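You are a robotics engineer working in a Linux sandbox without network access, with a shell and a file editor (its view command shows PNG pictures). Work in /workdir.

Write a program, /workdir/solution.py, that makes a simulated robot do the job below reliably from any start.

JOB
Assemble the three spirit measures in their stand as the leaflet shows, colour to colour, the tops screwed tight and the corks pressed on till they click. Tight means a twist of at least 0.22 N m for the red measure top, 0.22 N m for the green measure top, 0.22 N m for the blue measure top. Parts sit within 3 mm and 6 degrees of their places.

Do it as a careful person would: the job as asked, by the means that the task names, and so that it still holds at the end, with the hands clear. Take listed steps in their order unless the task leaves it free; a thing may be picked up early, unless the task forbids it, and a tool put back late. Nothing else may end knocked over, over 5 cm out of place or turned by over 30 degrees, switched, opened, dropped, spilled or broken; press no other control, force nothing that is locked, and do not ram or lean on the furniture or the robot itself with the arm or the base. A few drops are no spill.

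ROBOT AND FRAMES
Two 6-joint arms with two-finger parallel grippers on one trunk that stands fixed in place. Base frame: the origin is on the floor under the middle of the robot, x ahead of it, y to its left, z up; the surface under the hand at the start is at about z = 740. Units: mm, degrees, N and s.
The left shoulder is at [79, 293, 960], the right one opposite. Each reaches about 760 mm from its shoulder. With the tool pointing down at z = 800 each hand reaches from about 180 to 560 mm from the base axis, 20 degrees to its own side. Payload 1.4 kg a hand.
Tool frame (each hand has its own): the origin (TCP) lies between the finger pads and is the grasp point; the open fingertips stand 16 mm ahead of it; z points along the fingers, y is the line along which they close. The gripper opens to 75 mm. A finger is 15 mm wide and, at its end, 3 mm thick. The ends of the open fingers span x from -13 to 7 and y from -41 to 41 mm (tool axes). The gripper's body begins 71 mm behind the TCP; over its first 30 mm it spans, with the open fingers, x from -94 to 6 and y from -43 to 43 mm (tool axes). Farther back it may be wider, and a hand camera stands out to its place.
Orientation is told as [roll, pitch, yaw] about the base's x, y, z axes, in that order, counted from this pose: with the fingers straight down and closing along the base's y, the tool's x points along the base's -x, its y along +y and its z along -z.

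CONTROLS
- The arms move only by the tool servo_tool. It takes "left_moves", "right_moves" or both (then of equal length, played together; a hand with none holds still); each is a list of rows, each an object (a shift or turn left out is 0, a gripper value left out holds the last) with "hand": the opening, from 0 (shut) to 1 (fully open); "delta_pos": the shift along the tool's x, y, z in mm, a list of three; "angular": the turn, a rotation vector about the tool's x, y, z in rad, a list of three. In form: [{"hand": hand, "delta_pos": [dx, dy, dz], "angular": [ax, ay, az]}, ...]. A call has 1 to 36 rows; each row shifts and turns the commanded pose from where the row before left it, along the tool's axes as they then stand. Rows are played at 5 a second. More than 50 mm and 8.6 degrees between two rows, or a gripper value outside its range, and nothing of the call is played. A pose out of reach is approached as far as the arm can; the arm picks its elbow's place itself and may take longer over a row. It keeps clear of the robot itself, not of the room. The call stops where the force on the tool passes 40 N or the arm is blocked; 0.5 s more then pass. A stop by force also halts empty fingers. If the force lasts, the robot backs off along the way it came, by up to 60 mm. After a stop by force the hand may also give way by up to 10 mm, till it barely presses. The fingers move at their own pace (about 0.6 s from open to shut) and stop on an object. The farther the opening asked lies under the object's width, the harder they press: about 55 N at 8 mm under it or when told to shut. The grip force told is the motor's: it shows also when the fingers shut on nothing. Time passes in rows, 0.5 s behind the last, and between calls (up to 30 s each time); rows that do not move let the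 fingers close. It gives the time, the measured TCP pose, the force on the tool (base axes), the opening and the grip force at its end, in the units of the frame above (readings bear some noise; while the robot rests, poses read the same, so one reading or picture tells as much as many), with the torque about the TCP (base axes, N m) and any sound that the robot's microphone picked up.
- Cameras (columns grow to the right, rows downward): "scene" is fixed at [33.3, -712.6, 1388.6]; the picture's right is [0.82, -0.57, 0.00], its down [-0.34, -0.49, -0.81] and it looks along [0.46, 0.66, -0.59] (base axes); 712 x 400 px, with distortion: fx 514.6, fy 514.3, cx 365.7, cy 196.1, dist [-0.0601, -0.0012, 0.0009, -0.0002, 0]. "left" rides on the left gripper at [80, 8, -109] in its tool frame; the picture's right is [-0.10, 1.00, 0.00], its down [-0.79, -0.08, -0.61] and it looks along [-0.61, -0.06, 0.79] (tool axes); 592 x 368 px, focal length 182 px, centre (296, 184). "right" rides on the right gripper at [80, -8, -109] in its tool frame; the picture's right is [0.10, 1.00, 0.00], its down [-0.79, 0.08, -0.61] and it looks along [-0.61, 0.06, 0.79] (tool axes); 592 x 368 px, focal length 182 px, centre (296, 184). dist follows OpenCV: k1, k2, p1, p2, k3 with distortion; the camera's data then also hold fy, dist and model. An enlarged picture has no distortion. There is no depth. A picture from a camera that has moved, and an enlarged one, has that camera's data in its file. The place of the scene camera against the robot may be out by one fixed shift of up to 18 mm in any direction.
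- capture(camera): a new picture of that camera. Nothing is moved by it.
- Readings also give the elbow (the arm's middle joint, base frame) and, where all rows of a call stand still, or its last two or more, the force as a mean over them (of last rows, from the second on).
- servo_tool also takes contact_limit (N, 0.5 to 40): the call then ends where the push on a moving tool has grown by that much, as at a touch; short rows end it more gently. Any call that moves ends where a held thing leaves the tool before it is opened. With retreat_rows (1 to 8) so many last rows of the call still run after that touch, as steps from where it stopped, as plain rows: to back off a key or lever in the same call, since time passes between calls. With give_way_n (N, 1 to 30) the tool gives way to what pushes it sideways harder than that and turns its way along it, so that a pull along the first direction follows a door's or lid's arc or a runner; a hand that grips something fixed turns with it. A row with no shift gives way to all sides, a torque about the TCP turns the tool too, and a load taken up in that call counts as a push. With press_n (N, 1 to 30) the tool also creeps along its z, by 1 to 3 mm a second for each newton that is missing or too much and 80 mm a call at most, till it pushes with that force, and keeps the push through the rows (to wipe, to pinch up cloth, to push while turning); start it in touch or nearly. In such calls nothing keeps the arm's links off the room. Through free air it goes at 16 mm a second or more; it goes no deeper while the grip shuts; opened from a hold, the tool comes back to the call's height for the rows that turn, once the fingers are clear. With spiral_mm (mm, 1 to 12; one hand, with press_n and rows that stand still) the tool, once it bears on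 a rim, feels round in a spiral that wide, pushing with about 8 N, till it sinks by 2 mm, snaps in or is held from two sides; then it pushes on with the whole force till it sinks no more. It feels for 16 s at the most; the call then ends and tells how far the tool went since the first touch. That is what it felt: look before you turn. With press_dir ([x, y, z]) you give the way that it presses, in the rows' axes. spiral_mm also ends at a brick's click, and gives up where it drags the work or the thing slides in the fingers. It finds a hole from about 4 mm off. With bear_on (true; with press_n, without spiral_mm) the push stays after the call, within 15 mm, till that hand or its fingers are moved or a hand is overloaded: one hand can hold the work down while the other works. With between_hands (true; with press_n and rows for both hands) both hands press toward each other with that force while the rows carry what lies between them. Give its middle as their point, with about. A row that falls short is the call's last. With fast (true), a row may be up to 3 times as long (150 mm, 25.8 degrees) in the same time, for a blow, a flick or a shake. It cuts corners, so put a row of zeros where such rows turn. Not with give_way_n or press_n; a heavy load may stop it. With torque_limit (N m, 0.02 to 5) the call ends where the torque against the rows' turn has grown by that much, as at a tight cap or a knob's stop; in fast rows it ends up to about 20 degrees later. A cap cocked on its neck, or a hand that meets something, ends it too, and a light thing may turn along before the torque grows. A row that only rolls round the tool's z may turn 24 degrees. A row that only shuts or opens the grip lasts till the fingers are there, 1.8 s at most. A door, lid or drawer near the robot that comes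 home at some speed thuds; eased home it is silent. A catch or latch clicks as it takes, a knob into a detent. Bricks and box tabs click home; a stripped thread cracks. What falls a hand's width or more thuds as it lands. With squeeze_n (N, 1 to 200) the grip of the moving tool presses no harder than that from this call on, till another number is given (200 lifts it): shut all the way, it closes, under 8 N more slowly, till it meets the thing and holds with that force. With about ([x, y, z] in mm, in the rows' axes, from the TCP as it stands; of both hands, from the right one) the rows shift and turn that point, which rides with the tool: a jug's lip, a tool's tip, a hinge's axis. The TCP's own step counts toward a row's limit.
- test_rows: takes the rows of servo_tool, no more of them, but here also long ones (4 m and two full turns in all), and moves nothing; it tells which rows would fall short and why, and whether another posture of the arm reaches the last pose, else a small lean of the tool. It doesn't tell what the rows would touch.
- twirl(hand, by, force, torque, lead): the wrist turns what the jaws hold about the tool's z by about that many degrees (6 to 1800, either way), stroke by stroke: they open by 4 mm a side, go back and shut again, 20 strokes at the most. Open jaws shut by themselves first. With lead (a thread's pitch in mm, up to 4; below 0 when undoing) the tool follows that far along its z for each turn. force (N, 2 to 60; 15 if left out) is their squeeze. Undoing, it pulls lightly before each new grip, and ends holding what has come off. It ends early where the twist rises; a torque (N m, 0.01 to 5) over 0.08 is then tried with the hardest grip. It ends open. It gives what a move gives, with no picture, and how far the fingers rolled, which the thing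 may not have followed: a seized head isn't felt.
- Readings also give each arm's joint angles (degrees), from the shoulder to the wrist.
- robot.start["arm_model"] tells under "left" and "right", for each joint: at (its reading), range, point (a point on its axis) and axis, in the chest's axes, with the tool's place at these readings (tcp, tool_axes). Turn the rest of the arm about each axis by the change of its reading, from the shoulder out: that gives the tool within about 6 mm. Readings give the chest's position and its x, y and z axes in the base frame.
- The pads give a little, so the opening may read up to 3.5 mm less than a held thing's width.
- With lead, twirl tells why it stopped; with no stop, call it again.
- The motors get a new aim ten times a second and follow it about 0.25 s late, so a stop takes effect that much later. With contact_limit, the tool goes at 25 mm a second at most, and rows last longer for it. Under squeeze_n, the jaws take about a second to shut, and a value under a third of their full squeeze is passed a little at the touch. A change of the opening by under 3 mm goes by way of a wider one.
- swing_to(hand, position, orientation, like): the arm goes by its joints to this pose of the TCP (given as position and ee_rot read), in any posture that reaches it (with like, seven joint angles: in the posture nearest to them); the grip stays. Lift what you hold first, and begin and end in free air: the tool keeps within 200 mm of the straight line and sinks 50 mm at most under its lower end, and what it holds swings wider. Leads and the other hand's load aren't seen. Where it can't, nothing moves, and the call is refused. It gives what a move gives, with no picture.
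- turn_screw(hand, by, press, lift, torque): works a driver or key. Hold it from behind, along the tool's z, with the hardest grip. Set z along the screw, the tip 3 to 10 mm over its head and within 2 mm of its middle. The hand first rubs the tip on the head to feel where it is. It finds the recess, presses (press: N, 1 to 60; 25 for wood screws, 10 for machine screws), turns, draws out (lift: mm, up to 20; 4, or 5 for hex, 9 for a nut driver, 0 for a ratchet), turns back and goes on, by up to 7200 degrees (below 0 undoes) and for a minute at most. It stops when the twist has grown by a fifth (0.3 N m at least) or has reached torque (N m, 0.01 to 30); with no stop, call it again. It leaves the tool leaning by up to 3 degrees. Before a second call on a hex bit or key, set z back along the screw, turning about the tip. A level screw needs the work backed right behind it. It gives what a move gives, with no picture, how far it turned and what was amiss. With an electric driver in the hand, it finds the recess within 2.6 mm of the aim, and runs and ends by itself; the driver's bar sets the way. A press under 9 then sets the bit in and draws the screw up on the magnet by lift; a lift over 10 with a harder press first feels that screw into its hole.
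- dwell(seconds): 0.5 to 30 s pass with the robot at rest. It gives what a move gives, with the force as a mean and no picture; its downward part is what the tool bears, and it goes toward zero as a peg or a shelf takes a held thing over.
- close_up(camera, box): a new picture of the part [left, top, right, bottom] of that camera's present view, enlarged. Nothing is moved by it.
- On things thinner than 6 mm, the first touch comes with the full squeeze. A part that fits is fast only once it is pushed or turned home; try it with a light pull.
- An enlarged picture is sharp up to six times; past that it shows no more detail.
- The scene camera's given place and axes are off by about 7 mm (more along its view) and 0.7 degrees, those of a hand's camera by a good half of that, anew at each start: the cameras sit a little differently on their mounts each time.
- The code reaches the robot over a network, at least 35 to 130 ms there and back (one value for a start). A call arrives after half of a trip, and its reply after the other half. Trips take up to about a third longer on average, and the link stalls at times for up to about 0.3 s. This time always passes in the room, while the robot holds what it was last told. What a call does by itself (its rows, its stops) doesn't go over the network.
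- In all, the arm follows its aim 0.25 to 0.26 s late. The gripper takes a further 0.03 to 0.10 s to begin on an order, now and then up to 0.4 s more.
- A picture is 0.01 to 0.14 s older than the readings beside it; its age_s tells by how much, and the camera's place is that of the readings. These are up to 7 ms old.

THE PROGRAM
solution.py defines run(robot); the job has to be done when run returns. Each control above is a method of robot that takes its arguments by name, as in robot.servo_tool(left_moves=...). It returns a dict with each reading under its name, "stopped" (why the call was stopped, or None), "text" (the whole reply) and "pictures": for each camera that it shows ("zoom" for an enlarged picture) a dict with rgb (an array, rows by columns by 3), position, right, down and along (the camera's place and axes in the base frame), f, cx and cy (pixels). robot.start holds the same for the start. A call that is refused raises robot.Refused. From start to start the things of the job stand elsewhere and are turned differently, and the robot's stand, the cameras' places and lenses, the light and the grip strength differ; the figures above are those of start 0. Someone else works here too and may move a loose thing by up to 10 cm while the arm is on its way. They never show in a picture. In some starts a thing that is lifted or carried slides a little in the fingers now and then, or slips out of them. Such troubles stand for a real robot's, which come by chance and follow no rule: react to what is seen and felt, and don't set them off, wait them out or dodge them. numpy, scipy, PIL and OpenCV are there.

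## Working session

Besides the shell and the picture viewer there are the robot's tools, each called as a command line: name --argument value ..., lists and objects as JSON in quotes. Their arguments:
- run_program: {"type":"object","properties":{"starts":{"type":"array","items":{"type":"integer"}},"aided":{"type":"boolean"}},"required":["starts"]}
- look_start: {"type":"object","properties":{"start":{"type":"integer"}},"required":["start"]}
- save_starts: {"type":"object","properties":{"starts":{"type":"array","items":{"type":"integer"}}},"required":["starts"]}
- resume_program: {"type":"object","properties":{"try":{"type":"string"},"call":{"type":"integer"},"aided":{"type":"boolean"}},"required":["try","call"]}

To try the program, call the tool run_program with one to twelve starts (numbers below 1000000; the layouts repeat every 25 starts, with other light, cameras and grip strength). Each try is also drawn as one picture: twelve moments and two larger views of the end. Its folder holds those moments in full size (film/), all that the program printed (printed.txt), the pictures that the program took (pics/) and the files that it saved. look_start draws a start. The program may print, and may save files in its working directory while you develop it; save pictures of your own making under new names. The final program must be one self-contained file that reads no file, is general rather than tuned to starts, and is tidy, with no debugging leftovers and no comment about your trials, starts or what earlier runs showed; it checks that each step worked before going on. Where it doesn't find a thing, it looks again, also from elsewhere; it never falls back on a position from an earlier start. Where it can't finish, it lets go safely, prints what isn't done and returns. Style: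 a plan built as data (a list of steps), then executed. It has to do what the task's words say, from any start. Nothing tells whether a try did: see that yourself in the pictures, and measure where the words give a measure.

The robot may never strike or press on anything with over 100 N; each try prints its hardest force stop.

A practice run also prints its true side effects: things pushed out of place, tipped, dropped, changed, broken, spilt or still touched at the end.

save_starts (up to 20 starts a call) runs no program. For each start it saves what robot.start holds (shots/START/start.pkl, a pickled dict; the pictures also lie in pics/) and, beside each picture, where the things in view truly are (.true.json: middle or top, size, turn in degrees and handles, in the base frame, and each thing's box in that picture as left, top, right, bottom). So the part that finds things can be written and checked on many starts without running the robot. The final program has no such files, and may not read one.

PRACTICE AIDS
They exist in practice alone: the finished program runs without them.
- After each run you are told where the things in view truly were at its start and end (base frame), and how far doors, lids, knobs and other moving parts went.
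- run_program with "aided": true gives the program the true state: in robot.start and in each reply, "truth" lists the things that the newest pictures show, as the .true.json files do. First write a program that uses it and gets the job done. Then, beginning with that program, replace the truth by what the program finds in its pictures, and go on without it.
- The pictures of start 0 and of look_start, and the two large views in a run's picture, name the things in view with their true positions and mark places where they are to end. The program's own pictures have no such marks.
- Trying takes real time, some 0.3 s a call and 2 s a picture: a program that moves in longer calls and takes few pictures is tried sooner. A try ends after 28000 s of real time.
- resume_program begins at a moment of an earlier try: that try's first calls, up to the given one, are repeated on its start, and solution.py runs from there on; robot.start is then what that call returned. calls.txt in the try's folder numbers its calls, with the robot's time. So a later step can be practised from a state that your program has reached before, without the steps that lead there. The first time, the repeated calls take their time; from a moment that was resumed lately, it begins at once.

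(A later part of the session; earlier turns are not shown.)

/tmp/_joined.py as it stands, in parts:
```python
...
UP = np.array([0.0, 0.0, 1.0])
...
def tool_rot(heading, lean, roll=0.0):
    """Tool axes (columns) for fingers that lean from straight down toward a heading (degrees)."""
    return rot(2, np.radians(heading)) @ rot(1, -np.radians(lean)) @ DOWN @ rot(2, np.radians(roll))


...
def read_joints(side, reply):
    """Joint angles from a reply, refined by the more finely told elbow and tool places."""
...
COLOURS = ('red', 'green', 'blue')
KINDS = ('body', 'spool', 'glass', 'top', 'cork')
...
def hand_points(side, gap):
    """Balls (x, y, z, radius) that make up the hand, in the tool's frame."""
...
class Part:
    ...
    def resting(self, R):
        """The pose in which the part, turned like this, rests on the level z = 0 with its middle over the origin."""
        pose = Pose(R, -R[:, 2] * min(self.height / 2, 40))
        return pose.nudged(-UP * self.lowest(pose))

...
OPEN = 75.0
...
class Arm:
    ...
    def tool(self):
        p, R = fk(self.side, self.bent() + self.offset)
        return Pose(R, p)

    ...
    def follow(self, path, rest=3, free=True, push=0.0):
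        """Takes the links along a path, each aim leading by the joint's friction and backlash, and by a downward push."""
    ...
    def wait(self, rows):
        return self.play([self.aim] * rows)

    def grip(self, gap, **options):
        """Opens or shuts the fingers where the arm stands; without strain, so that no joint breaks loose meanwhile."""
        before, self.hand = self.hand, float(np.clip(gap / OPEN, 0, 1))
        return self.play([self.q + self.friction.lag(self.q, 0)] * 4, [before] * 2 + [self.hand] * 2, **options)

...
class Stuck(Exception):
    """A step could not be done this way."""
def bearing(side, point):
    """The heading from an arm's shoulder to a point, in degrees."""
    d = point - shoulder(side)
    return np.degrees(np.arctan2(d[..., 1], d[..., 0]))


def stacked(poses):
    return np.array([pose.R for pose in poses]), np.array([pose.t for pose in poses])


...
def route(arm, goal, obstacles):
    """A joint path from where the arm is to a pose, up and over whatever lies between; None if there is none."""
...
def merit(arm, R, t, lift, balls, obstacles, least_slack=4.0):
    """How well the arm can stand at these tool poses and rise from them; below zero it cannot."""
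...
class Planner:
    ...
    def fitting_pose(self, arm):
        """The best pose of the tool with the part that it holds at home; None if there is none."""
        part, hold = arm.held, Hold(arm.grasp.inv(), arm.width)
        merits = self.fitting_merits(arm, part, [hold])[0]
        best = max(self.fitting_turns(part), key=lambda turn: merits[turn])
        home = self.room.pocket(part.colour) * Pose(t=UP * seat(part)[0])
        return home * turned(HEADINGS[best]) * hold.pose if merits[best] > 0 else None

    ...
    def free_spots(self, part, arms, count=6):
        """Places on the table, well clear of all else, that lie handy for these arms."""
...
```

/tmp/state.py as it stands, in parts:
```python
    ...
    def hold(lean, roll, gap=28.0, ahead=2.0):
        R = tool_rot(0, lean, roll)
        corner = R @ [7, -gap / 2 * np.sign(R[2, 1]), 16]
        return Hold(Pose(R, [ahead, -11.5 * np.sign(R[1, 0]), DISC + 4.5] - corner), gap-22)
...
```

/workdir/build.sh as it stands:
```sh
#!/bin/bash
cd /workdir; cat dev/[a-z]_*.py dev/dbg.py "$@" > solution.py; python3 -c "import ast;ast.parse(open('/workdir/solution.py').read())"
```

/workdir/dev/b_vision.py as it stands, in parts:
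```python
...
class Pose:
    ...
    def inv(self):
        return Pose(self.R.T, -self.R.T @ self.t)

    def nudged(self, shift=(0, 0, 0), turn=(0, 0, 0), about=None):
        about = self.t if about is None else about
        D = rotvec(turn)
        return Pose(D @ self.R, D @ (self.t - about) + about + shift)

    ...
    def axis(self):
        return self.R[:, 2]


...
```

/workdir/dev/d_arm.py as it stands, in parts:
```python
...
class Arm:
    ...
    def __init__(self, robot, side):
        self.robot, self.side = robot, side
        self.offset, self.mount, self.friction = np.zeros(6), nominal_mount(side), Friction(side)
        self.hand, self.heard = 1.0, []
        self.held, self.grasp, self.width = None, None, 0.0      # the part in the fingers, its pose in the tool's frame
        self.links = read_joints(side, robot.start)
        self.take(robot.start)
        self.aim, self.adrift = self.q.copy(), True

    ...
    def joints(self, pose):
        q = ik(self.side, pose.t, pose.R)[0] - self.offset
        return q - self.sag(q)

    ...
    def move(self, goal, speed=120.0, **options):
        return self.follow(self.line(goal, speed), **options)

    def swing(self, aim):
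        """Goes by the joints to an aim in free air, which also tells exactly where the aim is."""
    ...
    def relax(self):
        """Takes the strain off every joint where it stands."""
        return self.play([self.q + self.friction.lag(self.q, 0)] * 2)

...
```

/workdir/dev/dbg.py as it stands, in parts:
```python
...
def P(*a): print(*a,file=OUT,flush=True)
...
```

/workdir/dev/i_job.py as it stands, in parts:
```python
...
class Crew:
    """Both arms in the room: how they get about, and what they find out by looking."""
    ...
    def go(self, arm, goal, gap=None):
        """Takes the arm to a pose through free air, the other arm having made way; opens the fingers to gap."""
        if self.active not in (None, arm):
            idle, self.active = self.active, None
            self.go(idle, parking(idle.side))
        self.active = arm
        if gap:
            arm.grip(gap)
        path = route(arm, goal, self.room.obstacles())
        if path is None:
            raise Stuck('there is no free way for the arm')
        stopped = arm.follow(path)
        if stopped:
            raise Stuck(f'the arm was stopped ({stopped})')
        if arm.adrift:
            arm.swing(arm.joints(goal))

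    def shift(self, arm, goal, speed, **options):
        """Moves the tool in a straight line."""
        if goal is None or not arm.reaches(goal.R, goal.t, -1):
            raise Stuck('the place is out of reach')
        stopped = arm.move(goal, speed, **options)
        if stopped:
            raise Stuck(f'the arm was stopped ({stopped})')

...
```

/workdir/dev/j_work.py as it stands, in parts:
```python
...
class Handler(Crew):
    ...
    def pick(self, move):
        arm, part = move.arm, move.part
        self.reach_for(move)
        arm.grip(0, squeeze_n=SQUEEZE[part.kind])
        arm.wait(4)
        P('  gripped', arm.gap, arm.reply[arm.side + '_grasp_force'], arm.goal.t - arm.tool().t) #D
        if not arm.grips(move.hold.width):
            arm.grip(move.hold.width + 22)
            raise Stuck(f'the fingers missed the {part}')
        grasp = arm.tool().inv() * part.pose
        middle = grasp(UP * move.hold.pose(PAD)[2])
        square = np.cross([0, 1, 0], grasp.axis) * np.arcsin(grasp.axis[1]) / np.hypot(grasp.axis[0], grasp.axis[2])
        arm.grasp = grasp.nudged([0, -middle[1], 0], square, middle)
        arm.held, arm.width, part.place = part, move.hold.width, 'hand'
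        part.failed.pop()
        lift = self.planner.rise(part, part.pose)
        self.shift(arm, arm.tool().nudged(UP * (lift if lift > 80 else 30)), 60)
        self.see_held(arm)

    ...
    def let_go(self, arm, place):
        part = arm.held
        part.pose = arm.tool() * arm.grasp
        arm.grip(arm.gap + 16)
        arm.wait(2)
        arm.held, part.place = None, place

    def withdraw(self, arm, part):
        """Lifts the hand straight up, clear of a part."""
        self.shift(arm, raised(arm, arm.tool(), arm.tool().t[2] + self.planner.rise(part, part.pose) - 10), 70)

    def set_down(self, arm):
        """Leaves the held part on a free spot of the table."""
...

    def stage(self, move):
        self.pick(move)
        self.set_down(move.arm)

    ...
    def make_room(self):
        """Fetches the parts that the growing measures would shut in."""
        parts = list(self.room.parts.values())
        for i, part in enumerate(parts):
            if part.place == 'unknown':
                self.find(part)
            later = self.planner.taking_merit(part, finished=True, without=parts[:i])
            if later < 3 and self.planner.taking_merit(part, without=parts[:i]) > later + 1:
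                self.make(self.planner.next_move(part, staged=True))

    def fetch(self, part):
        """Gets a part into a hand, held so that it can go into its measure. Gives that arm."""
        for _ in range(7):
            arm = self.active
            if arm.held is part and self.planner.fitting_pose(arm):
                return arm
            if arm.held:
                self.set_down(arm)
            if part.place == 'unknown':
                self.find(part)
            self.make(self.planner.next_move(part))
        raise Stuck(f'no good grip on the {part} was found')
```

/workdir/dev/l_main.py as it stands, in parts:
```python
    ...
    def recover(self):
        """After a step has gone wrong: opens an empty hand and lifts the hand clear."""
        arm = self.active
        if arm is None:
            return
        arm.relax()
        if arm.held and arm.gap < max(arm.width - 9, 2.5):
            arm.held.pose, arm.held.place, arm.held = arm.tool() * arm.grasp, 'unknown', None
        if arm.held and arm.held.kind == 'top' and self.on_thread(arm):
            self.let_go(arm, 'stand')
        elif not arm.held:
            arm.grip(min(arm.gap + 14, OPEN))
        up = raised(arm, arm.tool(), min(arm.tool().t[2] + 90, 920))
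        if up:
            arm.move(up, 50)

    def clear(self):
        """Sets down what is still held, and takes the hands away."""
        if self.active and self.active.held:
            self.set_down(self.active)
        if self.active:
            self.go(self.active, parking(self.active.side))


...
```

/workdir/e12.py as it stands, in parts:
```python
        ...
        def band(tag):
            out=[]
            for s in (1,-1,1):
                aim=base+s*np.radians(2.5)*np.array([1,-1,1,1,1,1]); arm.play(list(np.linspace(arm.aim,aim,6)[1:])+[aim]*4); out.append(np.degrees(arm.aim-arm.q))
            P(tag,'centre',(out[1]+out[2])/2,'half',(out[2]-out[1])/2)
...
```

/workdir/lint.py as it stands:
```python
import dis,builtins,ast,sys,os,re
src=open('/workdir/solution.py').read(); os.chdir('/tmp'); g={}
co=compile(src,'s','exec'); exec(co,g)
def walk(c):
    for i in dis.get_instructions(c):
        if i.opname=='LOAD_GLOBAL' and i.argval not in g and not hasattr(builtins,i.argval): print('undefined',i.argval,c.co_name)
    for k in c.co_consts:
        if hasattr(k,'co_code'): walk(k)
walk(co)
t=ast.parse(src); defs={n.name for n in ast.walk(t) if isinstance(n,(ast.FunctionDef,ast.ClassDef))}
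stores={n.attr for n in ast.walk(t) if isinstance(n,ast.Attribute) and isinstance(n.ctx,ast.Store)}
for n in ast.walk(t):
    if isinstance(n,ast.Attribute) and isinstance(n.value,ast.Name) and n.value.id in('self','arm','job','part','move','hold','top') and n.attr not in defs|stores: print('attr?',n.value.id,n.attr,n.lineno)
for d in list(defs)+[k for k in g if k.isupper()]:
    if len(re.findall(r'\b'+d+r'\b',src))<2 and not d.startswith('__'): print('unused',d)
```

```bash
cd /workdir; mkdir -p old/v5; cp dev/*.py old/v5/; python3 - <<'E'
import re
def sub(f,a,b,n=1):
    s=open(f).read(); assert s.count(a)>=1,(f,a); open(f,'w').write(s.replace(a,b) if n==0 else s.replace(a,b,n))
sub('dev/i_job.py',"""        if arm.adrift:
            arm.swing(arm.joints(goal))
""","""        arm.adrift |= np.abs(arm.friction.band[:, 0]).max() > np.radians(1.0)
        if arm.adrift:
            arm.swing(arm.joints(goal))
""")
sub('dev/d_arm.py',"""        self.links = read_joints(side, robot.start)
""","""        self.troubles = 0                                        # steps that have gone wrong with this grip
        self.links = read_joints(side, robot.start)
""")
sub('dev/j_work.py',"arm.held, arm.width, part.place = part, move.hold.width, 'hand'","arm.held, arm.width, arm.troubles, part.place = part, move.hold.width, 0, 'hand'")
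sub('dev/j_work.py',"""    def stage(self, move):
""","""    def lay_aside(self, arm):
        \"\"\"The last resort for a held part: unseen, it is lowered onto a free spot as upright as may be, and let go.\"\"\"
        part, obstacles, goals = arm.held, self.room.obstacles(), []
        for spot, lean in itertools.product(self.planner.free_spots(part, [arm]), range(-30, 61, 10)):
            R = tool_rot(bearing(arm.side, spot), lean)
            goal = part.resting(R @ arm.grasp.R).nudged(spot + UP) * arm.grasp.inv()
            if merit(arm, *stacked([goal]), 60, hand_points(arm.side, arm.gap + 16), obstacles)[0] > 0:
                goals.append(goal)
        if not goals:
            raise Stuck(f'there is no place to let go of the {part}')
        goal = max(goals, key=lambda goal: round((goal * arm.grasp).axis[2], 3))
        self.go(arm, goal.nudged(UP * 30))
        self.shift(arm, goal, 30, free=False)
        self.let_go(arm, 'unknown')
        self.withdraw(arm, part)

    def free_hand(self):
        arm = self.active
        if arm and arm.held:
            self.set_down(arm) if arm.troubles < 4 else self.lay_aside(arm)

    def stage(self, move):
""")
sub('dev/j_work.py',"""            if arm.held is part and self.planner.fitting_pose(arm):
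                return arm
            if arm.held:
                self.set_down(arm)
""","""            if arm.held is part and arm.troubles < 2 and self.planner.fitting_pose(arm):
                return arm
            self.free_hand()
""")
sub('dev/j_work.py',"""        parts = list(self.room.parts.values())
        for i, part in enumerate(parts):
""","""        self.free_hand()
        parts = list(self.room.parts.values())
        for i, part in enumerate(parts):
""")
sub('dev/l_main.py',"""        arm.relax()
        if arm.held and arm.gap""","""        arm.relax()
        arm.troubles += 1
        if arm.held and arm.gap""")
sub('dev/l_main.py',"""        if self.active and self.active.held:
            self.set_down(self.active)
        if self.active:""","""        self.free_hand()
        if self.active:""")
E
grep -n "def parking" -A8 dev/*.py; cat dev/f_calib.py; grep -n "class Pose" -A45 dev/b_vision.py
```

```text
dev/f_calib.py:53:def parking(side):
dev/f_calib.py-54-    heading = -45.0 * SIGN[side]
dev/f_calib.py-55-    return Pose(tool_rot(heading, 12), shoulder(side) + rot(2, np.radians(heading)) @ [270, 0, 30])
dev/f_calib.py-56-
dev/f_calib.py-57-
dev/f_calib.py-58-def see_stand(arm, expected, margin):
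dev/f_calib.py-59-    """Fits the stand, starting from where it is expected and, failing that, from where its labels are seen."""
dev/f_calib.py-60-    view, fits = arm.look(expected(STAND_BLOCK), margin), []
dev/f_calib.py-61-    for guess in (expected, (find_labels(view, TABLE) or [None])[0]):


# ---------------------------------------------------------------- calibration against the stand
class Calibration:
    """Joint zeros and camera mounts of both arms, and the stand's pose, from sightings of the stand."""

    def __init__(self, arms):
        self.arms, self.sightings, self.seen_mounts = arms, [], {}
        self.x = np.zeros(28)
        self.stand = None

    def unpack(self, x, side):
        own = x[4:16] if side == 'left' else x[16:28]
        mount = nominal_mount(side).nudged(own[6:9], np.radians(own[9:12]))
        return Pose(rot(2, np.radians(x[3])), x[:3] + [550, 0, 740]), np.radians(own[:6]), mount

    def add(self, arm, view, fit):
        floor = np.diag(np.r_[[0.7] * 3, np.radians([0.12] * 3)] ** 2)
        whiten = np.linalg.cholesky(np.linalg.inv(9 * fit.covariance + floor)).T
        self.sightings.append((arm.side, arm.bent(), view.pose.inv() * fit.pose, whiten))
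        self.solve()

    def add_fingers(self, arm):
        """Where the hand's camera sees the point between the fingertips tells where the camera sits."""
        tool, tips = arm.tool(), np.array([0.0, 0.0, 10.0])
        view = arm.look(tool(block(10, arm.gap / 2 + 10, -22, 20)))
        view.screens = []
        fit = locate(view, hand_shape(arm.gap)[0], tool, [7, 7, 7, 0.3, 0.3, 0.3], 14)
        P('fingers', fit.support, fit.pose.t - tool.t) #D
        if fit.support > 0.45:
            self.seen_mounts[arm.side] = view.pose.inv()(fit.pose(tips)), tips
            self.solve()

    def misfits(self, x):
        out = [x[:4] / [300, 500, 5, 15]] + [own / ([2.0] * 6 + [5.0] * 3 + [0.35] * 3) for own in (x[4:16], x[16:28])]
        parts = {side: self.unpack(x, side) for side in self.arms}
        for side, place in self.seen_mounts.items():
            out.append((parts[side][2](place[0]) - place[1]) / 0.3)
        for side, q, seen, whiten in self.sightings:
            stand, offset, mount = parts[side]
            p, R = fk(side, q + offset)
            found = Pose(R, p) * mount * seen
            out.append(whiten @ np.r_[found.t - stand.t, rotlog(found.R @ stand.R.T)])
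        return np.concatenate(out)

    def solve(self):
        self.x = least_squares(self.misfits, self.x, loss='soft_l1', f_scale=2.0, max_nfev=25, ftol=1e-4).x
        for side, arm in self.arms.items():
            stand, arm.offset, arm.mount = self.unpack(self.x, side)
        self.stand = stand if self.sightings else None


def parking(side):
    heading = -45.0 * SIGN[side]
    return Pose(tool_rot(heading, 12), shoulder(side) + rot(2, np.radians(heading)) @ [270, 0, 30])


def see_stand(arm, expected, margin):
    """Fits the stand, starting from where it is expected and, failing that, from where its labels are seen."""
    view, fits = arm.look(expected(STAND_BLOCK), margin), []
    for guess in (expected, (find_labels(view, TABLE) or [None])[0]):
        if guess and not any(fit.support > 0.6 for fit in fits):
            turned = [guess.nudged(turn=view.pose.axis * np.radians(k)) for k in (0, -2, 2, -4, 4)]
            rough = locate(view, STAND_OUTLINE, guess, [25] * 3 + [4] * 3, 25, turned)
            fits.append(refine([view], STAND, rough.pose, guess, [30] * 3 + [6] * 3))
    return view, best_fit(fits)
7:class Pose:
8-    """Axes (columns of R) and origin t of one frame in another."""
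9-
10-    def __init__(self, R=None, t=(0, 0, 0)):
11-        self.R = np.eye(3) if R is None else np.array(R, float)
12-        self.t = np.array(t, float)
13-
14-    def __mul__(self, other):
15-        return Pose(self.R @ other.R, self.R @ other.t + self.t)
16-
17-    def __call__(self, points):
18-        return np.asarray(points, float) @ self.R.T + self.t
19-
20-    def inv(self):
21-        return Pose(self.R.T, -self.R.T @ self.t)
22-
23-    def nudged(self, shift=(0, 0, 0), turn=(0, 0, 0), about=None):
24-        about = self.t if about is None else about
25-        D = rotvec(turn)
26-        return Pose(D @ self.R, D @ (self.t - about) + about + shift)
27-
28-    @property
29-    def axis(self):
30-        return self.R[:, 2]
31-
32-
33-def upright(pose):
34-    """The pose set upright, its turn about its own axis kept."""
35-    tilt = np.cross(pose.axis, UP)
36-    return pose.nudged(turn=tilt * np.arctan2(np.linalg.norm(tilt), pose.axis[2]) / max(np.linalg.norm(tilt), 1e-9))
37-
38-
39-def box_planes(lo, hi):
40-    return np.c_[np.vstack([np.eye(3), -np.eye(3)]), np.r_[hi, -np.asarray(lo, float)]]
41-
42-
43-def hull_planes(corners):
44-    return ConvexHull(np.asarray(corners, float)).equations * [1, 1, 1, -1]
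45-
46-
47-def outline(x0, x1, y0, y1, z):
48-    c = [(x0, y0, z), (x1, y0, z), (x1, y1, z), (x0, y1, z)]
49-    return [(c[i], c[(i + 1) % 4]) for i in range(4)]
50-
51-
52-class Shape:
```

```bash
cd /workdir; python3 - <<'E'
def sub(f,a,b,n=1):
    s=open(f).read(); assert s.count(a)>=1,(f,a); open(f,'w').write(s.replace(a,b) if n==0 else s.replace(a,b,n))
sub('dev/j_work.py',"""    def free_hand(self):
        arm = self.active
        if arm and arm.held:
            self.set_down(arm) if arm.troubles < 4 else self.lay_aside(arm)
""","""    def free_hands(self):
        for arm in self.arms.values():
            if arm.held and arm.troubles < 4:
                self.set_down(arm)
            elif arm.held:
                self.lay_aside(arm)
""")
sub('dev/j_work.py',"self.free_hand()","self.free_hands()",0)
sub('dev/l_main.py',"self.free_hand()","self.free_hands()",0)
E
cat > /workdir/stress.py <<'E'

# stress harness: lets parts fall on purpose while they are carried
_go = Crew.go
RNG = None
def go_dropping(self, arm, goal, gap=None):
    global RNG, DROPS
    if RNG is None:
        RNG = np.random.default_rng(int(abs(self.robot.start['left_position'][0] * 1000 + self.robot.start['right_position'][1] * 77)))
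        DROPS = {(k, COLOURS[RNG.integers(3)]) for k in KINDS}
    part = arm.held
    if not (part and (part.kind, part.colour) in DROPS and self.active is arm):
        return _go(self, arm, goal, gap)
    DROPS.remove((part.kind, part.colour))
    path = route(arm, goal, self.room.obstacles())
    k = int(min(RNG.integers(7, 14), len(path) - 1))
    play = arm.play
    opened = min((arm.gap + 12) / OPEN, 1)
    arm.play = lambda aims, hands=None, **o: play(aims, [0.0] * (len(aims) - 2) + [opened] * 2, **o)
    arm.follow(path[:k], rest=0)
    del arm.play
    arm.hand = opened; arm.wait(3); arm.grip(0)
    P('TEST DROP', part, (arm.tool() * arm.grasp).t, arm.reply['clock'])
    r = self.robot.capture(camera='scene')
    for t in r.get('truth', []):
        if t['tilt'] > 3 or np.linalg.norm(np.array(t['centre'][:2]) - (arm.tool() * arm.grasp).t[:2]) < 70: P('    TRUTH', t['name'], t['centre'], t['yaw'], t['tilt'])
    raise Stuck('test drop')
Crew.go = go_dropping
E
./build.sh stress.py; python3 lint.py
```

```text
undefined STATE run
undefined STATE run
undefined DROPS go_dropping
undefined DROPS go_dropping
```

run_program --starts '[31,26,27,35,38,43]' --aided true

```text
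start 31: the program ran to its end; ended at 2407 s after 1544 calls; force stops 0; side effects: none; picture: runs/029_start31/film.png
truly, at the start (base frame, mm): red measure body middle [703.0, 183.0, 781.0], turned 121.0 degrees; valve spool middle [311.0, -116.0, 750.0], turned -18.0 degrees; short sight glass middle [558.0, 250.0, 758.0], turned 56.0 degrees; green measure body middle [481.0, 400.0, 788.0], turned -130.0 degrees; valve spool middle [340.0, -8.0, 750.0], turned -35.0 degrees; medium sight glass middle [434.0, 42.0, 764.0], turned -86.0 degrees; blue measure body middle [303.0, 132.0, 797.0], turned 157.0 degrees; valve spool middle [410.0, 265.0, 750.0], turned -17.0 degrees; tall sight glass middle [409.0, 168.0, 774.0], turned -41.0 degrees; red measure top middle [456.0, -466.0, 757.0], turned 67.0 degrees; red collared cork middle [358.0, -419.0, 754.0], turned -35.0 degrees; green measure top middle [431.0, -167.0, 757.0], turned -131.0 degrees; green collared cork middle [548.0, -285.0, 754.0], turned -16.0 degrees; blue measure top middle [787.0, -454.0, 757.0], turned 109.0 degrees; blue collared cork middle [349.0, -62.0, 754.0], turned 81.0 degrees
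truly, at the end (base frame, mm): red measure body middle [550.0, 55.0, 789.0], turned 88.0 degrees; valve spool middle [551.0, -135.0, 803.0], turned -33.0 degrees; short sight glass middle [550.0, 55.0, 806.0], turned -30.0 degrees; green measure body middle [550.0, -40.0, 796.0], turned 88.0 degrees; valve spool middle [550.0, 54.0, 803.0], turned -9.0 degrees; medium sight glass middle [550.0, -40.0, 812.0], turned -124.0 degrees; blue measure body middle [550.0, -134.0, 805.0], turned 89.0 degrees; valve spool middle [550.0, -40.0, 803.0], turned 41.0 degrees; tall sight glass middle [550.0, -135.0, 822.0], turned -83.0 degrees; red measure top middle [550.0, 55.0, 841.0], turned 77.0 degrees; red collared cork middle [550.0, 55.0, 852.0], turned -21.0 degrees; green measure top middle [550.0, -40.0, 854.0], turned -138.0 degrees; green collared cork middle [550.0, -40.0, 865.0], turned 16.0 degrees; blue measure top middle [550.0, -134.0, 873.0], turned 97.0 degrees; blue collared cork middle [550.0, -134.0, 884.0], turned 59.0 degrees
The three measures are assembled.

start 26: the program ran to its end; ended at 1857 s after 1196 calls; force stops 0; side effects: none; picture: runs/029_start26/film.png
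truly, at the start (base frame, mm): red measure body middle [436.0, 82.0, 781.0], turned 105.0 degrees; valve spool middle [433.0, -92.0, 750.0], turned -118.0 degrees; short sight glass middle [606.0, 101.0, 758.0], turned -113.0 degrees; green measure body middle [415.0, 277.0, 788.0], turned -13.0 degrees; valve spool middle [614.0, 18.0, 750.0], turned 90.0 degrees; medium sight glass middle [370.0, -225.0, 764.0], turned -32.0 degrees; blue measure body middle [341.0, 75.0, 797.0], turned -98.0 degrees; valve spool middle [643.0, -363.0, 750.0], turned -39.0 degrees; tall sight glass middle [773.0, 243.0, 774.0], turned 36.0 degrees; red measure top middle [398.0, -315.0, 757.0], turned -105.0 degrees; red collared cork middle [645.0, -435.0, 754.0], turned 134.0 degrees; green measure top middle [478.0, -285.0, 757.0], turned 8.0 degrees; green collared cork middle [423.0, -397.0, 754.0], turned 167.0 degrees; blue measure top middle [556.0, -354.0, 757.0], turned -158.0 degrees; blue collared cork middle [636.0, -133.0, 754.0], turned -61.0 degrees
truly, at the end (base frame, mm): red measure body middle [550.0, 5.0, 789.0], turned 88.0 degrees; valve spool middle [550.0, -89.0, 803.0], turned -124.0 degrees; short sight glass middle [550.0, 5.0, 806.0], turned -174.0 degrees; green measure body middle [550.0, -89.0, 796.0], turned -91.0 degrees; valve spool middle [550.0, 5.0, 803.0], turned 13.0 degrees; medium sight glass middle [550.0, -90.0, 812.0], turned -77.0 degrees; blue measure body middle [551.0, -184.0, 805.0], turned -90.0 degrees; valve spool middle [551.0, -184.0, 803.0], turned -29.0 degrees; tall sight glass middle [752.0, 335.0, 760.0], turned -6.0 degrees; red measure top middle [550.0, 5.0, 841.0], turned -81.0 degrees; red collared cork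 middle [550.0, 5.0, 852.0], turned 180.0 degrees; green measure top middle [550.0, -89.0, 854.0], turned -74.0 degrees; green collared cork middle [550.0, -89.0, 865.0], turned 169.0 degrees; blue measure top middle [556.0, -354.0, 757.0], turned -158.0 degrees; blue collared cork middle [328.0, -460.0, 754.0], turned -106.0 degrees
Not done: fitting the glass of the blue measure (the blue glass cannot be reached).
Not done: fitting the top of the blue measure (an earlier step failed).
Not done: screwing the blue top tight (an earlier step failed).
Not done: fitting the cork of the blue measure (an earlier step failed).
Not done: checking the blue measure (an earlier step failed).

start 27: the program ran to its end; ended at 2498 s after 1619 calls; force stops 0; side effects: none; picture: runs/029_start27/film.png
truly, at the start (base frame, mm): red measure body middle [649.0, 62.0, 781.0], turned 50.0 degrees; valve spool middle [661.0, 373.0, 750.0], turned -76.0 degrees; short sight glass middle [620.0, 190.0, 758.0], turned -163.0 degrees; green measure body middle [467.0, 220.0, 788.0], turned 68.0 degrees; valve spool middle [395.0, 138.0, 750.0], turned 53.0 degrees; medium sight glass middle [349.0, -15.0, 764.0], turned 5.0 degrees; blue measure body middle [307.0, 181.0, 797.0], turned 106.0 degrees; valve spool middle [441.0, 302.0, 750.0], turned 65.0 degrees; tall sight glass middle [387.0, 389.0, 774.0], turned -98.0 degrees; red measure top middle [700.0, -357.0, 757.0], turned 121.0 degrees; red collared cork middle [424.0, 52.0, 754.0], turned -50.0 degrees; green measure top middle [567.0, -274.0, 757.0], turned 168.0 degrees; green collared cork middle [425.0, -290.0, 754.0], turned 58.0 degrees; blue measure top middle [429.0, -151.0, 757.0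], turned 140.0 degrees; blue collared cork middle [625.0, -128.0, 754.0], turned 66.0 degrees; pink pane middle [424.0, -778.0, 750.0], turned -54.0 degrees
truly, at the end (base frame, mm): red measure body middle [550.0, 105.0, 789.0], turned -92.0 degrees; valve spool middle [550.0, -85.0, 803.0], turned -108.0 degrees; short sight glass middle [550.0, 105.0, 806.0], turned 176.0 degrees; green measure body middle [550.0, 10.0, 796.0], turned 88.0 degrees; valve spool middle [550.0, 10.0, 803.0], turned 61.0 degrees; medium sight glass middle [550.0, 10.0, 812.0], turned 11.0 degrees; blue measure body middle [550.0, -85.0, 805.0], turned 88.0 degrees; valve spool middle [550.0, 105.0, 803.0], turned 30.0 degrees; tall sight glass middle [550.0, -85.0, 822.0], turned -129.0 degrees; red measure top middle [550.0, 105.0, 841.0], turned 133.0 degrees; red collared cork middle [550.0, 105.0, 852.0], turned -39.0 degrees; green measure top middle [550.0, 10.0, 854.0], turned -155.0 degrees; green collared cork middle [550.0, 10.0, 865.0], turned 87.0 degrees; blue measure top middle [550.0, -85.0, 873.0], turned 124.0 degrees; blue collared cork middle [550.0, -85.0, 884.0], turned 21.0 degrees
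The three measures are assembled.

start 35: the program ran to its end; ended at 2647 s after 1658 calls; force stops 0; side effects: none; picture: runs/029_start35/film.png
truly, at the start (base frame, mm): red measure body middle [671.0, 274.0, 781.0], turned -31.0 degrees; valve spool middle [459.0, -273.0, 750.0], turned 16.0 degrees; short sight glass middle [259.0, -38.0, 758.0], turned 175.0 degrees; green measure body middle [397.0, 167.0, 788.0], turned -147.0 degrees; valve spool middle [452.0, -220.0, 750.0], turned 132.0 degrees; medium sight glass middle [438.0, -37.0, 764.0], turned -79.0 degrees; blue measure body middle [448.0, 309.0, 797.0], turned -39.0 degrees; valve spool middle [382.0, 31.0, 750.0], turned 152.0 degrees; tall sight glass middle [649.0, 78.0, 774.0], turned -59.0 degrees; red measure top middle [614.0, -337.0, 757.0], turned 102.0 degrees; red collared cork middle [466.0, -140.0, 754.0], turned 52.0 degrees; green measure top middle [421.0, -412.0, 757.0], turned 11.0 degrees; green collared cork middle [341.0, -182.0, 754.0], turned 120.0 degrees; blue measure top middle [646.0, -80.0, 757.0], turned -17.0 degrees; blue collared cork middle [656.0, -151.0, 754.0], turned -35.0 degrees
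truly, at the end (base frame, mm): red measure body middle [550.0, 6.0, 789.0], turned -92.0 degrees; valve spool middle [550.0, -185.0, 803.0], turned -120.0 degrees; short sight glass middle [550.0, 6.0, 806.0], turned -143.0 degrees; green measure body middle [550.0, -90.0, 796.0], turned 88.0 degrees; valve spool middle [550.0, -90.0, 803.0], turned -162.0 degrees; medium sight glass middle [550.0, -90.0, 812.0], turned -80.0 degrees; blue measure body middle [550.0, -185.0, 805.0], turned 88.0 degrees; valve spool middle [550.0, 6.0, 803.0], turned 127.0 degrees; tall sight glass middle [550.0, -185.0, 822.0], turned -98.0 degrees; red measure top middle [550.0, 6.0, 841.0], turned 117.0 degrees; red collared cork middle [550.0, 6.0, 852.0], turned -176.0 degrees; green measure top middle [550.0, -90.0, 854.0], turned 88.0 degrees; green collared cork middle [550.0, -90.0, 865.0], turned 121.0 degrees; blue measure top middle [550.0, -185.0, 873.0], turned -16.0 degrees; blue collared cork middle [550.0, -185.0, 884.0], turned -80.0 degrees
The three measures are assembled.

start 38: the program ran to its end; ended at 3696 s after 2041 calls; force stops 0; side effects: none; picture: runs/029_start38/film.png
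truly, at the start (base frame, mm): red measure body middle [445.0, -189.0, 781.0], turned -63.0 degrees; valve spool middle [367.0, -202.0, 750.0], turned 101.0 degrees; short sight glass middle [451.0, -43.0, 758.0], turned -176.0 degrees; green measure body middle [380.0, 322.0, 788.0], turned -171.0 degrees; valve spool middle [504.0, 97.0, 750.0], turned -103.0 degrees; medium sight glass middle [399.0, 105.0, 764.0], turned 177.0 degrees; blue measure body middle [286.0, -59.0, 797.0], turned 45.0 degrees; valve spool middle [453.0, -343.0, 750.0], turned -9.0 degrees; tall sight glass middle [539.0, 267.0, 774.0], turned 62.0 degrees; red measure top middle [646.0, -224.0, 757.0], turned 86.0 degrees; red collared cork middle [647.0, -52.0, 754.0], turned 132.0 degrees; green measure top middle [394.0, -363.0, 757.0], turned 113.0 degrees; green collared cork middle [609.0, -383.0, 754.0], turned -174.0 degrees; blue measure top middle [692.0, -471.0, 757.0], turned -142.0 degrees; blue collared cork middle [394.0, -507.0, 754.0], turned 78.0 degrees; scrap tray middle [510.0, 715.0, 753.0], turned -90.0 degrees
truly, at the end (base frame, mm): red measure body middle [406.0, -125.0, 781.0], turned 67.0 degrees; valve spool middle [550.0, -140.0, 803.0], turned 100.0 degrees; short sight glass middle [443.0, -39.0, 758.0], turned 178.0 degrees; green measure body middle [550.0, -140.0, 796.0], turned 88.0 degrees; valve spool middle [504.0, 97.0, 750.0], turned -103.0 degrees; medium sight glass middle [549.0, -140.0, 812.0], turned -66.0 degrees; blue measure body middle [549.0, -234.0, 805.0], turned -90.0 degrees; valve spool middle [549.0, -234.0, 803.0], turned -23.0 degrees; tall sight glass middle [549.0, -234.0, 822.0], turned -7.0 degrees; red measure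 top middle [646.0, -224.0, 757.0], turned 86.0 degrees; red collared cork middle [550.0, -54.0, 762.0], turned 115.0 degrees; green measure top middle [550.0, -140.0, 854.0], turned 112.0 degrees; green collared cork middle [550.0, -140.0, 865.0], turned -165.0 degrees; blue measure top middle [622.0, -378.0, 757.0], turned -133.0 degrees; blue collared cork middle [394.0, -507.0, 754.0], turned 78.0 degrees; scrap tray middle [510.0, 715.0, 753.0], turned -90.0 degrees
Not done: fetching the parts that would be shut in (the red cork was not found).
Not done: fitting the body of the red measure (the arm was stopped (stopped in row 11 (right hand): the arm was blocked; the commanded pose is now the measured one)).
Not done: fitting the spool of the red measure (an earlier step failed).
Not done: fitting the glass of the red measure (an earlier step failed).
Not done: fitting the top of the red measure (an earlier step failed).
Not done: screwing the red top tight (an earlier step failed).
Not done: fitting the top of the blue measure (the blue top cannot be reached).
Not done: screwing the blue top tight (an earlier step failed).
Not done: fitting the cork of the red measure (an earlier step failed).
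Not done: fitting the cork of the blue measure (an earlier step failed).
Not done: checking the red measure (an earlier step failed).
Not done: checking the blue measure (an earlier step failed).

start 43: the program ran to its end; ended at 2437 s after 1621 calls; force stops 0; side effects: none; picture: runs/029_start43/film.png
truly, at the start (base frame, mm): red measure body middle [558.0, 138.0, 781.0], turned -97.0 degrees; valve spool middle [460.0, 106.0, 750.0], turned -164.0 degrees; short sight glass middle [501.0, 244.0, 758.0], turned -84.0 degrees; green measure body middle [542.0, 412.0, 788.0], turned -68.0 degrees; valve spool middle [467.0, -68.0, 750.0], turned -73.0 degrees; medium sight glass middle [433.0, 46.0, 764.0], turned 172.0 degrees; blue measure body middle [652.0, 57.0, 797.0], turned 159.0 degrees; valve spool middle [315.0, 115.0, 750.0], turned -76.0 degrees; tall sight glass middle [361.0, -89.0, 774.0], turned 32.0 degrees; red measure top middle [550.0, -436.0, 757.0], turned 88.0 degrees; red collared cork middle [665.0, -138.0, 754.0], turned -89.0 degrees; green measure top middle [627.0, -354.0, 757.0], turned 167.0 degrees; green collared cork middle [499.0, -312.0, 754.0], turned -147.0 degrees; blue measure top middle [437.0, -182.0, 757.0], turned 78.0 degrees; blue collared cork middle [431.0, -399.0, 754.0], turned -63.0 degrees
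truly, at the end (base frame, mm): red measure body middle [550.0, 5.0, 789.0], turned -92.0 degrees; valve spool middle [549.0, -90.0, 803.0], turned -133.0 degrees; short sight glass middle [550.0, 4.0, 806.0], turned -108.0 degrees; green measure body middle [550.0, -90.0, 796.0], turned -92.0 degrees; valve spool middle [550.0, -184.0, 803.0], turned -45.0 degrees; medium sight glass middle [550.0, -90.0, 812.0], turned 103.0 degrees; blue measure body middle [550.0, -185.0, 805.0], turned 88.0 degrees; valve spool middle [550.0, 5.0, 803.0], turned -64.0 degrees; tall sight glass middle [550.0, -184.0, 822.0], turned 7.0 degrees; red measure top middle [550.0, 5.0, 841.0], turned 122.0 degrees; red collared cork middle [550.0, 5.0, 852.0], turned -117.0 degrees; green measure top middle [550.0, -90.0, 854.0], turned -152.0 degrees; green collared cork middle [550.0, -90.0, 865.0], turned -109.0 degrees; blue measure top middle [550.0, -185.0, 873.0], turned 62.0 degrees; blue collared cork middle [550.0, -185.0, 884.0], turned -32.0 degrees; scrap tray middle [510.0, 765.0, 753.0], turned -90.0 degrees
The three measures are assembled.
```

```bash
cd /workdir; for s in 31 26 27 35 38 43; do echo "=== $s"; grep -E "TEST DROP|TRUTH|TROUBLE|HEARD thud|SET DOWN|drag|pinched" runs/029_start$s/out.txt | awk '/SET DOWN/&&!f{next} /TEST DROP/{f=1} {print}' | cut -c1-150 | head -70; done | head -190
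```

```text
=== 31
HEARD thud 281.4
TEST DROP green body [490.88 377.99 882.84] 284.4
    TRUTH green measure body [477.0, 398.0, 788.0] -130.0 0
TROUBLE test drop 284.4
HEARD thud 529.4
TEST DROP spool for the green measure [472.61 203.13 885.05] 532.5
    TRUTH valve spool [433.0, 239.0, 750.0] -17.0 0
TROUBLE test drop 532.5
HEARD thud 686.2
TEST DROP red glass [559.87 111.57 861.18] 690.6
    TRUTH red measure body [550.0, 56.0, 789.0] 91.0 0
    TRUTH short sight glass [661.0, 137.0, 760.0] 64.0 90
    TRUTH valve spool [551.0, 56.0, 803.0] -5.0 0
TROUBLE test drop 690.6
SET DOWN red glass [460.18 377.41 759.28] [-0.01 -0.97  0.25] 722.3
SET DOWN red glass [456.26 299.98 744.15] [0.21 0.   0.98] 772.0
HEARD thud 989.1
TEST DROP red top [ 564.81 -317.45  902.32] 993.2
    TRUTH short sight glass [550.0, 56.0, 806.0] -15.0 180
    TRUTH red measure top [538.0, -375.0, 757.0] 64.0 0
    TRUTH green collared cork [548.0, -285.0, 754.0] -16.0 0
TROUBLE test drop 993.2
PICK blue top right merit 1.4 [ 795.19 -447.16  735.89] lean 70 drag 1721.0
  pinched 20.0
SET DOWN blue top [ 418.82 -260.16  741.49] [0.07 0.01 1.  ] 1780.5
TROUBLE the red cork is not seen where it was 2140.8
HEARD thud 2174.9
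TEST DROP red cork [ 438.52 -352.34  895.22] 2178.4
    TRUTH short sight glass [550.0, 55.0, 806.0] -30.0 180
TROUBLE test drop 2178.4
=== 26
TEST DROP red body [555.83   7.57 793.1 ] 299.3
    TRUTH red measure body [538.0, 9.0, 800.0] 93.0 0
TROUBLE test drop 299.3
HEARD thud 602.8
TEST DROP spool for the green measure [499.15 -83.48 873.  ] 605.9
    TRUTH valve spool [475.0, -83.0, 750.0] -116.0 0
    TRUTH green measure body [550.0, -91.0, 796.0] -90.0 0
TROUBLE test drop 605.9
TROUBLE the green glass is not seen where it was 795.6
SET DOWN blue glass [400.   0. 740.] [0. 0. 1.] 887.0
HEARD thud 891.7
TEST DROP blue glass [680.26 110.57 903.75] 896.4
    TRUTH tall sight glass [752.0, 335.0, 760.0] -6.0 90
TROUBLE test drop 896.4
TROUBLE the blue glass cannot be reached 938.4
TROUBLE the blue glass cannot be reached 949.5
TROUBLE the blue glass cannot be reached 953.9
TROUBLE the blue glass cannot be reached 958.5
TROUBLE the blue glass cannot be reached 963.1
HEARD thud 1333.3
TEST DROP green top [ 488.29 -281.9   893.59] 1337.6
    TRUTH tall sight glass [752.0, 335.0, 760.0] -6.0 90
    TRUTH green measure top [494.0, -285.0, 757.0] 5.0 0
TROUBLE test drop 1337.6
HEARD thud 1754.1
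TEST DROP green cork [ 489.67 -335.17  902.  ] 1757.8
    TRUTH tall sight glass [752.0, 335.0, 760.0] -6.0 90
    TRUTH green collared cork [447.0, -390.0, 754.0] 169.0 0
    TRUTH blue measure top [556.0, -354.0, 757.0] -158.0 0
TROUBLE test drop 1757.8
=== 27
TEST DROP red body [536.93 100.22 800.79] 320.3
    TRUTH red measure body [482.0, 169.0, 759.0] -17.0 105
TROUBLE test drop 320.3
SET DOWN spool for the green measure [340.  80. 740.] [0. 0. 1.] 387.3
TEST DROP spool for the green measure [340.9   83.36 748.35] 394.0
    TRUTH red measure body [482.0, 169.0, 759.0] -17.0 105
    TRUTH valve spool [366.0, 97.0, 750.0] 55.0 0
TROUBLE test drop 394.0
TROUBLE the red body has been turned 417.6
SET DOWN red body [471.87 458.24 745.97] [0.2  0.04 0.98] 446.4
HEARD thud 836.0
TEST DROP red glass [574.97 140.4  863.64] 840.9
    TRUTH red measure body [550.0, 105.0, 789.0] -89.0 0
    TRUTH short sight glass [623.0, 185.0, 758.0] -165.0 0
    TRUTH valve spool [550.0, 104.0, 803.0] 34.0 0
TROUBLE test drop 840.9
TROUBLE the stand is not seen 1014.7
HEARD thud 1817.4
TEST DROP blue top [ 500.01 -107.99  894.  ] 1821.5
    TRUTH valve spool [551.0, -85.0, 803.0] -107.0 0
    TRUTH blue measure body [551.0, -85.0, 805.0] 90.0 0
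    TRUTH tall sight glass [551.0, -84.0, 822.0] -126.0 0
    TRUTH blue measure top [500.0, -108.0, 765.0] -179.0 0
TROUBLE test drop 1821.5
SET DOWN blue top [ 440. -420.  740.] [0. 0. 1.] 1855.1
HEARD thud 2246.9
TEST DROP red cork [485.36  74.13 899.21] 2250.6
    TRUTH red collared cork [460.0, 49.0, 754.0] -46.0 0
TROUBLE test drop 2250.6
TROUBLE the fingers missed the blue cork 2389.9
=== 35
TROUBLE the red body is not seen where it was 250.8
TEST DROP blue body [329.61 148.34 758.94] 438.5
    TRUTH blue measure body [328.0, 147.0, 799.0] -154.0 3
TROUBLE test drop 438.5
SET DOWN blue body [320. 140. 740.] [0. 0. 1.] 443.5
HEARD thud 664.9
TEST DROP spool for the blue measure [ 517.25 -232.39  898.56] 668.1
    TRUTH valve spool [479.0, -259.0, 749.0] 106.0 100
    TRUTH blue measure body [550.0, -185.0, 805.0] 90.0 0
TROUBLE test drop 668.1
SET DOWN spool for the blue measure [ 419.94 -310.38  750.95] [ 0.01  0.99 -0.15] 710.6
SET DOWN spool for the blue measure [271.31  85.11 753.02] [ 0.83 -0.49 -0.28] 751.2
SET DOWN spool for the blue measure [ 415.73 -300.    744.26] [ 0.41 -0.    0.91] 796.8
HEARD thud 974.2
TEST DROP green glass [472.29 -46.47 889.37] 979.0
    TRUTH medium sight glass [438.0, -41.0, 764.0] -79.0 0
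TROUBLE test drop 979.0
SET DOWN blue glass [420. 140. 740.] [0. 0. 1.] 1074.0
HEARD thud 1567.0
TEST DROP green top [ 424.19 -410.61  891.95] 1571.4
    TRUTH green measure top [424.0, -412.0, 757.0] 32.0 0
TROUBLE test drop 1571.4
HEARD thud 2310.8
TEST DROP red cork [516.6  -75.65 898.19] 2314.6
    TRUTH green measure body [550.0, -90.0, 796.0] 88.0 0
    TRUTH valve spool [550.0, -90.0, 803.0] -162.0 0
    TRUTH medium sight glass [550.0, -90.0, 812.0] -80.0 0
    TRUTH red collared cork [337.0, -115.0, 754.0] 97.0 100
    TRUTH green measure top [550.0, -90.0, 854.0] 88.0 0
TROUBLE test drop 2314.6
SET DOWN red cork [299.75  33.73 756.69] [ 0.02 -0.98 -0.19] 2373.3
SET DOWN red cork [453.43 300.03 747.25] [ 0.47 -0.    0.88] 2421.6
=== 38
TEST DROP red cork [517.54 -59.99 814.97] 328.2
    TRUTH short sight glass [451.0, -43.0, 758.0] -176.0 0
    TRUTH red collared cork [549.0, -58.0, 768.0] 119.0 38
TROUBLE test drop 328.2
TROUBLE the red cork was not found 664.5
TROUBLE the red cork was not found 995.8
TROUBLE the red cork was not found 1349.0
TROUBLE the red cork was not found 1699.2
TROUBLE the red cork was not found 2040.3
TEST DROP red body [543.4  -36.46 794.01] 2074.3
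    TRUTH red measure body [436.0, -115.0, 760.0] -14.0 102
    TRUTH red collared cork [549.0, -58.0, 768.0] 119.0 38
TROUBLE test drop 2074.3
SET DOWN red body [ 439.65 -174.84  769.93] [-0.49  0.87 -0.02] 2184.5
TROUBLE the red body is not seen where it was set down 2204.8
TROUBLE the red body has been turned 2230.4
TROUBLE the red body has been turned 2242.8
TROUBLE the red body has been turned 2255.3
SET DOWN red body [ 412.38 -143.33  746.07] [0.19 0.08 0.98] 2284.3
TROUBLE the arm was stopped (stopped in row 11 (right hand): the arm was blocked; the commanded pose is now the measured one) 2425.7
SET DOWN red body [ 400. -120.  740.] [0. 0. 1.] 2430.5
TROUBLE the red body has swung in the fingers 2436.8
SET DOWN red body [ 397.48 -121.2   742.02] [0.06 0.03 1.  ] 2444.9
HEARD thud 2693.0
TEST DROP spool for the blue measure [ 446.95 -336.59  892.29] 2696.4
    TRUTH valve spool [457.0, -342.0, 750.0] -10.0 0
    TRUTH green measure top [394.0, -363.0, 757.0] 113.0 0
TROUBLE test drop 2696.4
HEARD thud 2815.3
TEST DROP green glass [400.86 101.11 895.38] 2820.2
    TRUTH medium sight glass [639.0, 197.0, 760.0] 162.0 90
TROUBLE test drop 2820.2
SET DOWN green glass [355.99  63.14 744.15] [ 0.16 -0.13  0.98] 2905.6
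TROUBLE the green glass is not seen in the fingers 2915.2
TROUBLE the green body is not seen in its place 2983.5
SET DOWN green glass [355.99  63.14 744.15] [ 0.16 -0.13  0.98] 2996.7
TROUBLE the green glass is not seen in the fingers 3002.9
SET DOWN green glass [355.99  63.14 744.15] [ 0.16 -0.13  0.98] 3013.3
SET DOWN blue glass [380. 120. 740.] [0. 0. 1.] 3119.7
HEARD thud 3559.4
TEST DROP blue top [ 641.32 -315.27  873.58] 3563.8
    TRUTH medium sight glass [550.0, -140.0, 812.0] -66.0 180
    TRUTH blue measure top [620.0, -378.0, 757.0] -134.0 0
TROUBLE test drop 3563.8
TROUBLE the blue top cannot be reached 3582.5
TROUBLE the blue top cannot be reached 3590.9
TROUBLE the blue top cannot be reached 3595.8
TROUBLE the blue top cannot be reached 3600.8
TROUBLE the blue top cannot be reached 3605.8
TROUBLE the green cork is not seen where it was 3617.2
=== 43
HEARD thud 373.0
TEST DROP green body [534.65 398.95 890.7 ] 375.9
    TRUTH green measure body [543.0, 411.0, 788.0] -68.0 0
TROUBLE test drop 375.9
SET DOWN blue body [300.  20. 740.] [0. 0. 1.] 485.1
HEARD thud 681.9
TEST DROP spool for the green measure [472.66  83.85 867.78] 685.2
    TRUTH valve spool [464.0, 105.0, 750.0] -168.0 0
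    TRUTH medium sight glass [433.0, 46.0, 764.0] 172.0 0
TROUBLE test drop 685.2
HEARD thud 923.5
TEST DROP green glass [539.92 -67.51 875.12] 928.2
```

```bash
cd /workdir; grep -n -A22 "TEST DROP blue top" runs/029_start38/out.txt | cut -c1-170; grep -n "green cork" runs/029_start38/out.txt | cut -c1-150 | head -12; echo; grep -n -B3 -A30 "SET DOWN green glass.*2905" runs/029_start38/out.txt | cut -c1-170
```

```text
936:TEST DROP blue top [ 641.32 -315.27  873.58] 3563.8
937-    TRUTH medium sight glass [550.0, -140.0, 812.0] -66.0 180
938-    TRUTH blue measure top [620.0, -378.0, 757.0] -134.0 0
939-TROUBLE test drop 3563.8
940-CHECKPOINT 1956 fit ('top', 'blue') trims 212
941-  scan blue top [ 602.54 -223.15  761.16] sup 0.57 146 blue [-0.4   0.91  0.  ]
942-  scan blue top [ 600.97 -219.96  760.8 ] sup 0.09 213 red [-0.43  0.9  -0.05]
943-   again -1.00 [-1.56  3.19 -0.36]
944-  scan blue top [ 575.25 -211.45  761.35] sup 0.64 85 blue [-0.09 -1.    0.  ]
945-TROUBLE the blue top cannot be reached 3582.5
946-CHECKPOINT 1967 fit ('top', 'blue') trims 212
947-TROUBLE the blue top cannot be reached 3590.9
948-CHECKPOINT 1970 fit ('top', 'blue') trims 212
949-TROUBLE the blue top cannot be reached 3595.8
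950-CHECKPOINT 1973 fit ('top', 'blue') trims 212
951-TROUBLE the blue top cannot be reached 3600.8
952-CHECKPOINT 1976 fit ('top', 'blue') trims 212
953-TROUBLE the blue top cannot be reached 3605.8
954-CHECKPOINT 1979 fit ('cork', 'green') trims 212
955-PICK green cork right merit 14.5 [ 607.13 -378.48  738.71] lean 22 pick 3610.8
956-   see green cork sup 0.15 363 [-0.65 -2.33 -8.42] [-0.88  0.06  0.06]
957-TROUBLE the green cork is not seen where it was 3617.2
958-CHECKPOINT 1985 fit ('cork', 'green') trims 212
33:  scan green cork [ 607.13 -378.48  738.71] sup 0.79 168 green [0.   0.01 1.  ]
955:PICK green cork right merit 14.5 [ 607.13 -378.48  738.71] lean 22 pick 3610.8
956:   see green cork sup 0.15 363 [-0.65 -2.33 -8.42] [-0.88  0.06  0.06]
957:TROUBLE the green cork is not seen where it was 3617.2
959:  scan green cork [ 581.83 -377.88  738.17] sup 0.83 239 green [0.   0.01 1.  ]
960:PICK green cork right merit 14.3 [ 581.83 -377.88  738.17] lean 22 pick 3627.1
961:   see green cork sup 0.74 325 [-0.98  0.07 -1.35] [ 0.35  0.04 -0.07]
963:   see green cork sup 0.72 384 [ 0.07  0.16 -0.26] [-0.   -0.05  0.01]
965:   see green cork sup 0.64 395 [ 0.13 -0.08  0.15] [-0.07 -0.04  0.01]
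968:   see green cork sup 0.76 339 [ 0.01 -0.07  0.27] [-0.3   0.03 -0.01]
969:FIT green cork 3645.2
970:   see green cork sup 0.70 339 [ 0.03  0.03 -0.03] [0.05 0.01 0.  ]

646-  off [ 0.02 -1.04 -2.59]
647-  gripped 38.6 21.6 [-1.29 -0.19 -1.94]
648-   see green glass sup 0.47 584 [ 0.53 -0.88 -2.09] [ 0.09 -0.03 -0.29]
649:SET DOWN green glass [355.99  63.14 744.15] [ 0.16 -0.13  0.98] 2905.6
650-   see green glass sup 0.37 587 [ 0.78 -0.3  -0.  ] [-0.31 -0.79 -0.11]
651-   see green glass sup 0.35 599 [-0.09 -0.07  0.02] [-0.04  0.03  0.01]
652-TROUBLE the green glass is not seen in the fingers 2915.2
653-CHECKPOINT 1556 fit ('glass', 'green') trims 149
654-FIT green glass 2925.5
655-   see green glass sup 0.46 590 [ 0.32 -0.7   0.16] [-0.69 -0.54  0.  ]
656-   stand sup 0.65 [-1.05 -0.97 -0.6 ] [ 0.24 -0.14  0.33]
657-   see green body sup 0.40 106 [-0.31  1.48 -0.  ] [-0.2   0.45  0.07]
658-   see green glass sup 0.46 568 [-0.02  0.13 -0.01] [ 0.06 -0.    0.  ]
659-   stand sup 0.57 [-0.68 -0.67 -2.09] [-0.08  0.03  0.18]
660-   see green body sup 0.48 292 [-0.28  0.32  0.01] [0.24 0.43 0.36]
661-  align [ 3.38 -2.4 ] gap 19.8 [ 0.09  0.53 -0.33]
662-   see green glass sup 0.44 539 [0.12 0.04 0.  ] [ 0.   -0.02 -0.  ]
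663-   see green glass sup 0.44 540 [ 0.03  0.07 -0.01] [ 0.04 -0.01 -0.  ]
664-   stand sup 0.57 [-2.89 -0.49 -2.54] [-0.16  0.09 -0.18]
665-   see green body sup 0.44 299 [-0.26  0.35 -0.  ] [0.09 0.45 0.17]
666-  align [-2.04  0.23] gap 5.6 [-0.29 -0.12 -0.59]
667-   see green glass sup 0.44 531 [-0.14  0.06 -0.02] [ 0.07  0.05 -0.  ]
668-   see green glass sup 0.42 531 [-0.02  0.03  0.  ] [0.   0.03 0.  ]
669-   stand sup 0.58 [-1.21  0.29 -2.35] [-0.04 -0.    0.22]
670-   see green body sup 0.47 303 [-0.12  0.05  0.01] [0.16 0.46 0.2 ]
671-  align [1.74 0.47] gap 4.0 [-0.49 -0.85 -0.18]
672-   see green glass sup 0.44 528 [0.04 0.   0.  ] [ 0.02 -0.02 -0.  ]
673-   see green glass sup 0.42 528 [ 0.    0.01 -0.01] [0.01 0.03 0.  ]
674-   stand sup 0.57 [-1.54  0.13 -2.48] [-0.07 -0.05  0.12]
675-   see green body sup 0.46 301 [-0.21  0.16  0.01] [0.1  0.48 0.16]
676-  align [-0.23 -0.1 ] gap 4.3 [-0.88 -0.21 -0.15]
677-   see green glass sup 0.41 474 [-0.01  0.04 -0.  ] [ 0.03  0.03 -0.  ]
678-   see green glass sup 0.41 491 [-2.2   5.87 -0.42] [ 2.21  0.96 -0.03]
679-   stand sup 0.54 [-1.8   0.4  -2.52] [-0.01  0.05  0.12]
```

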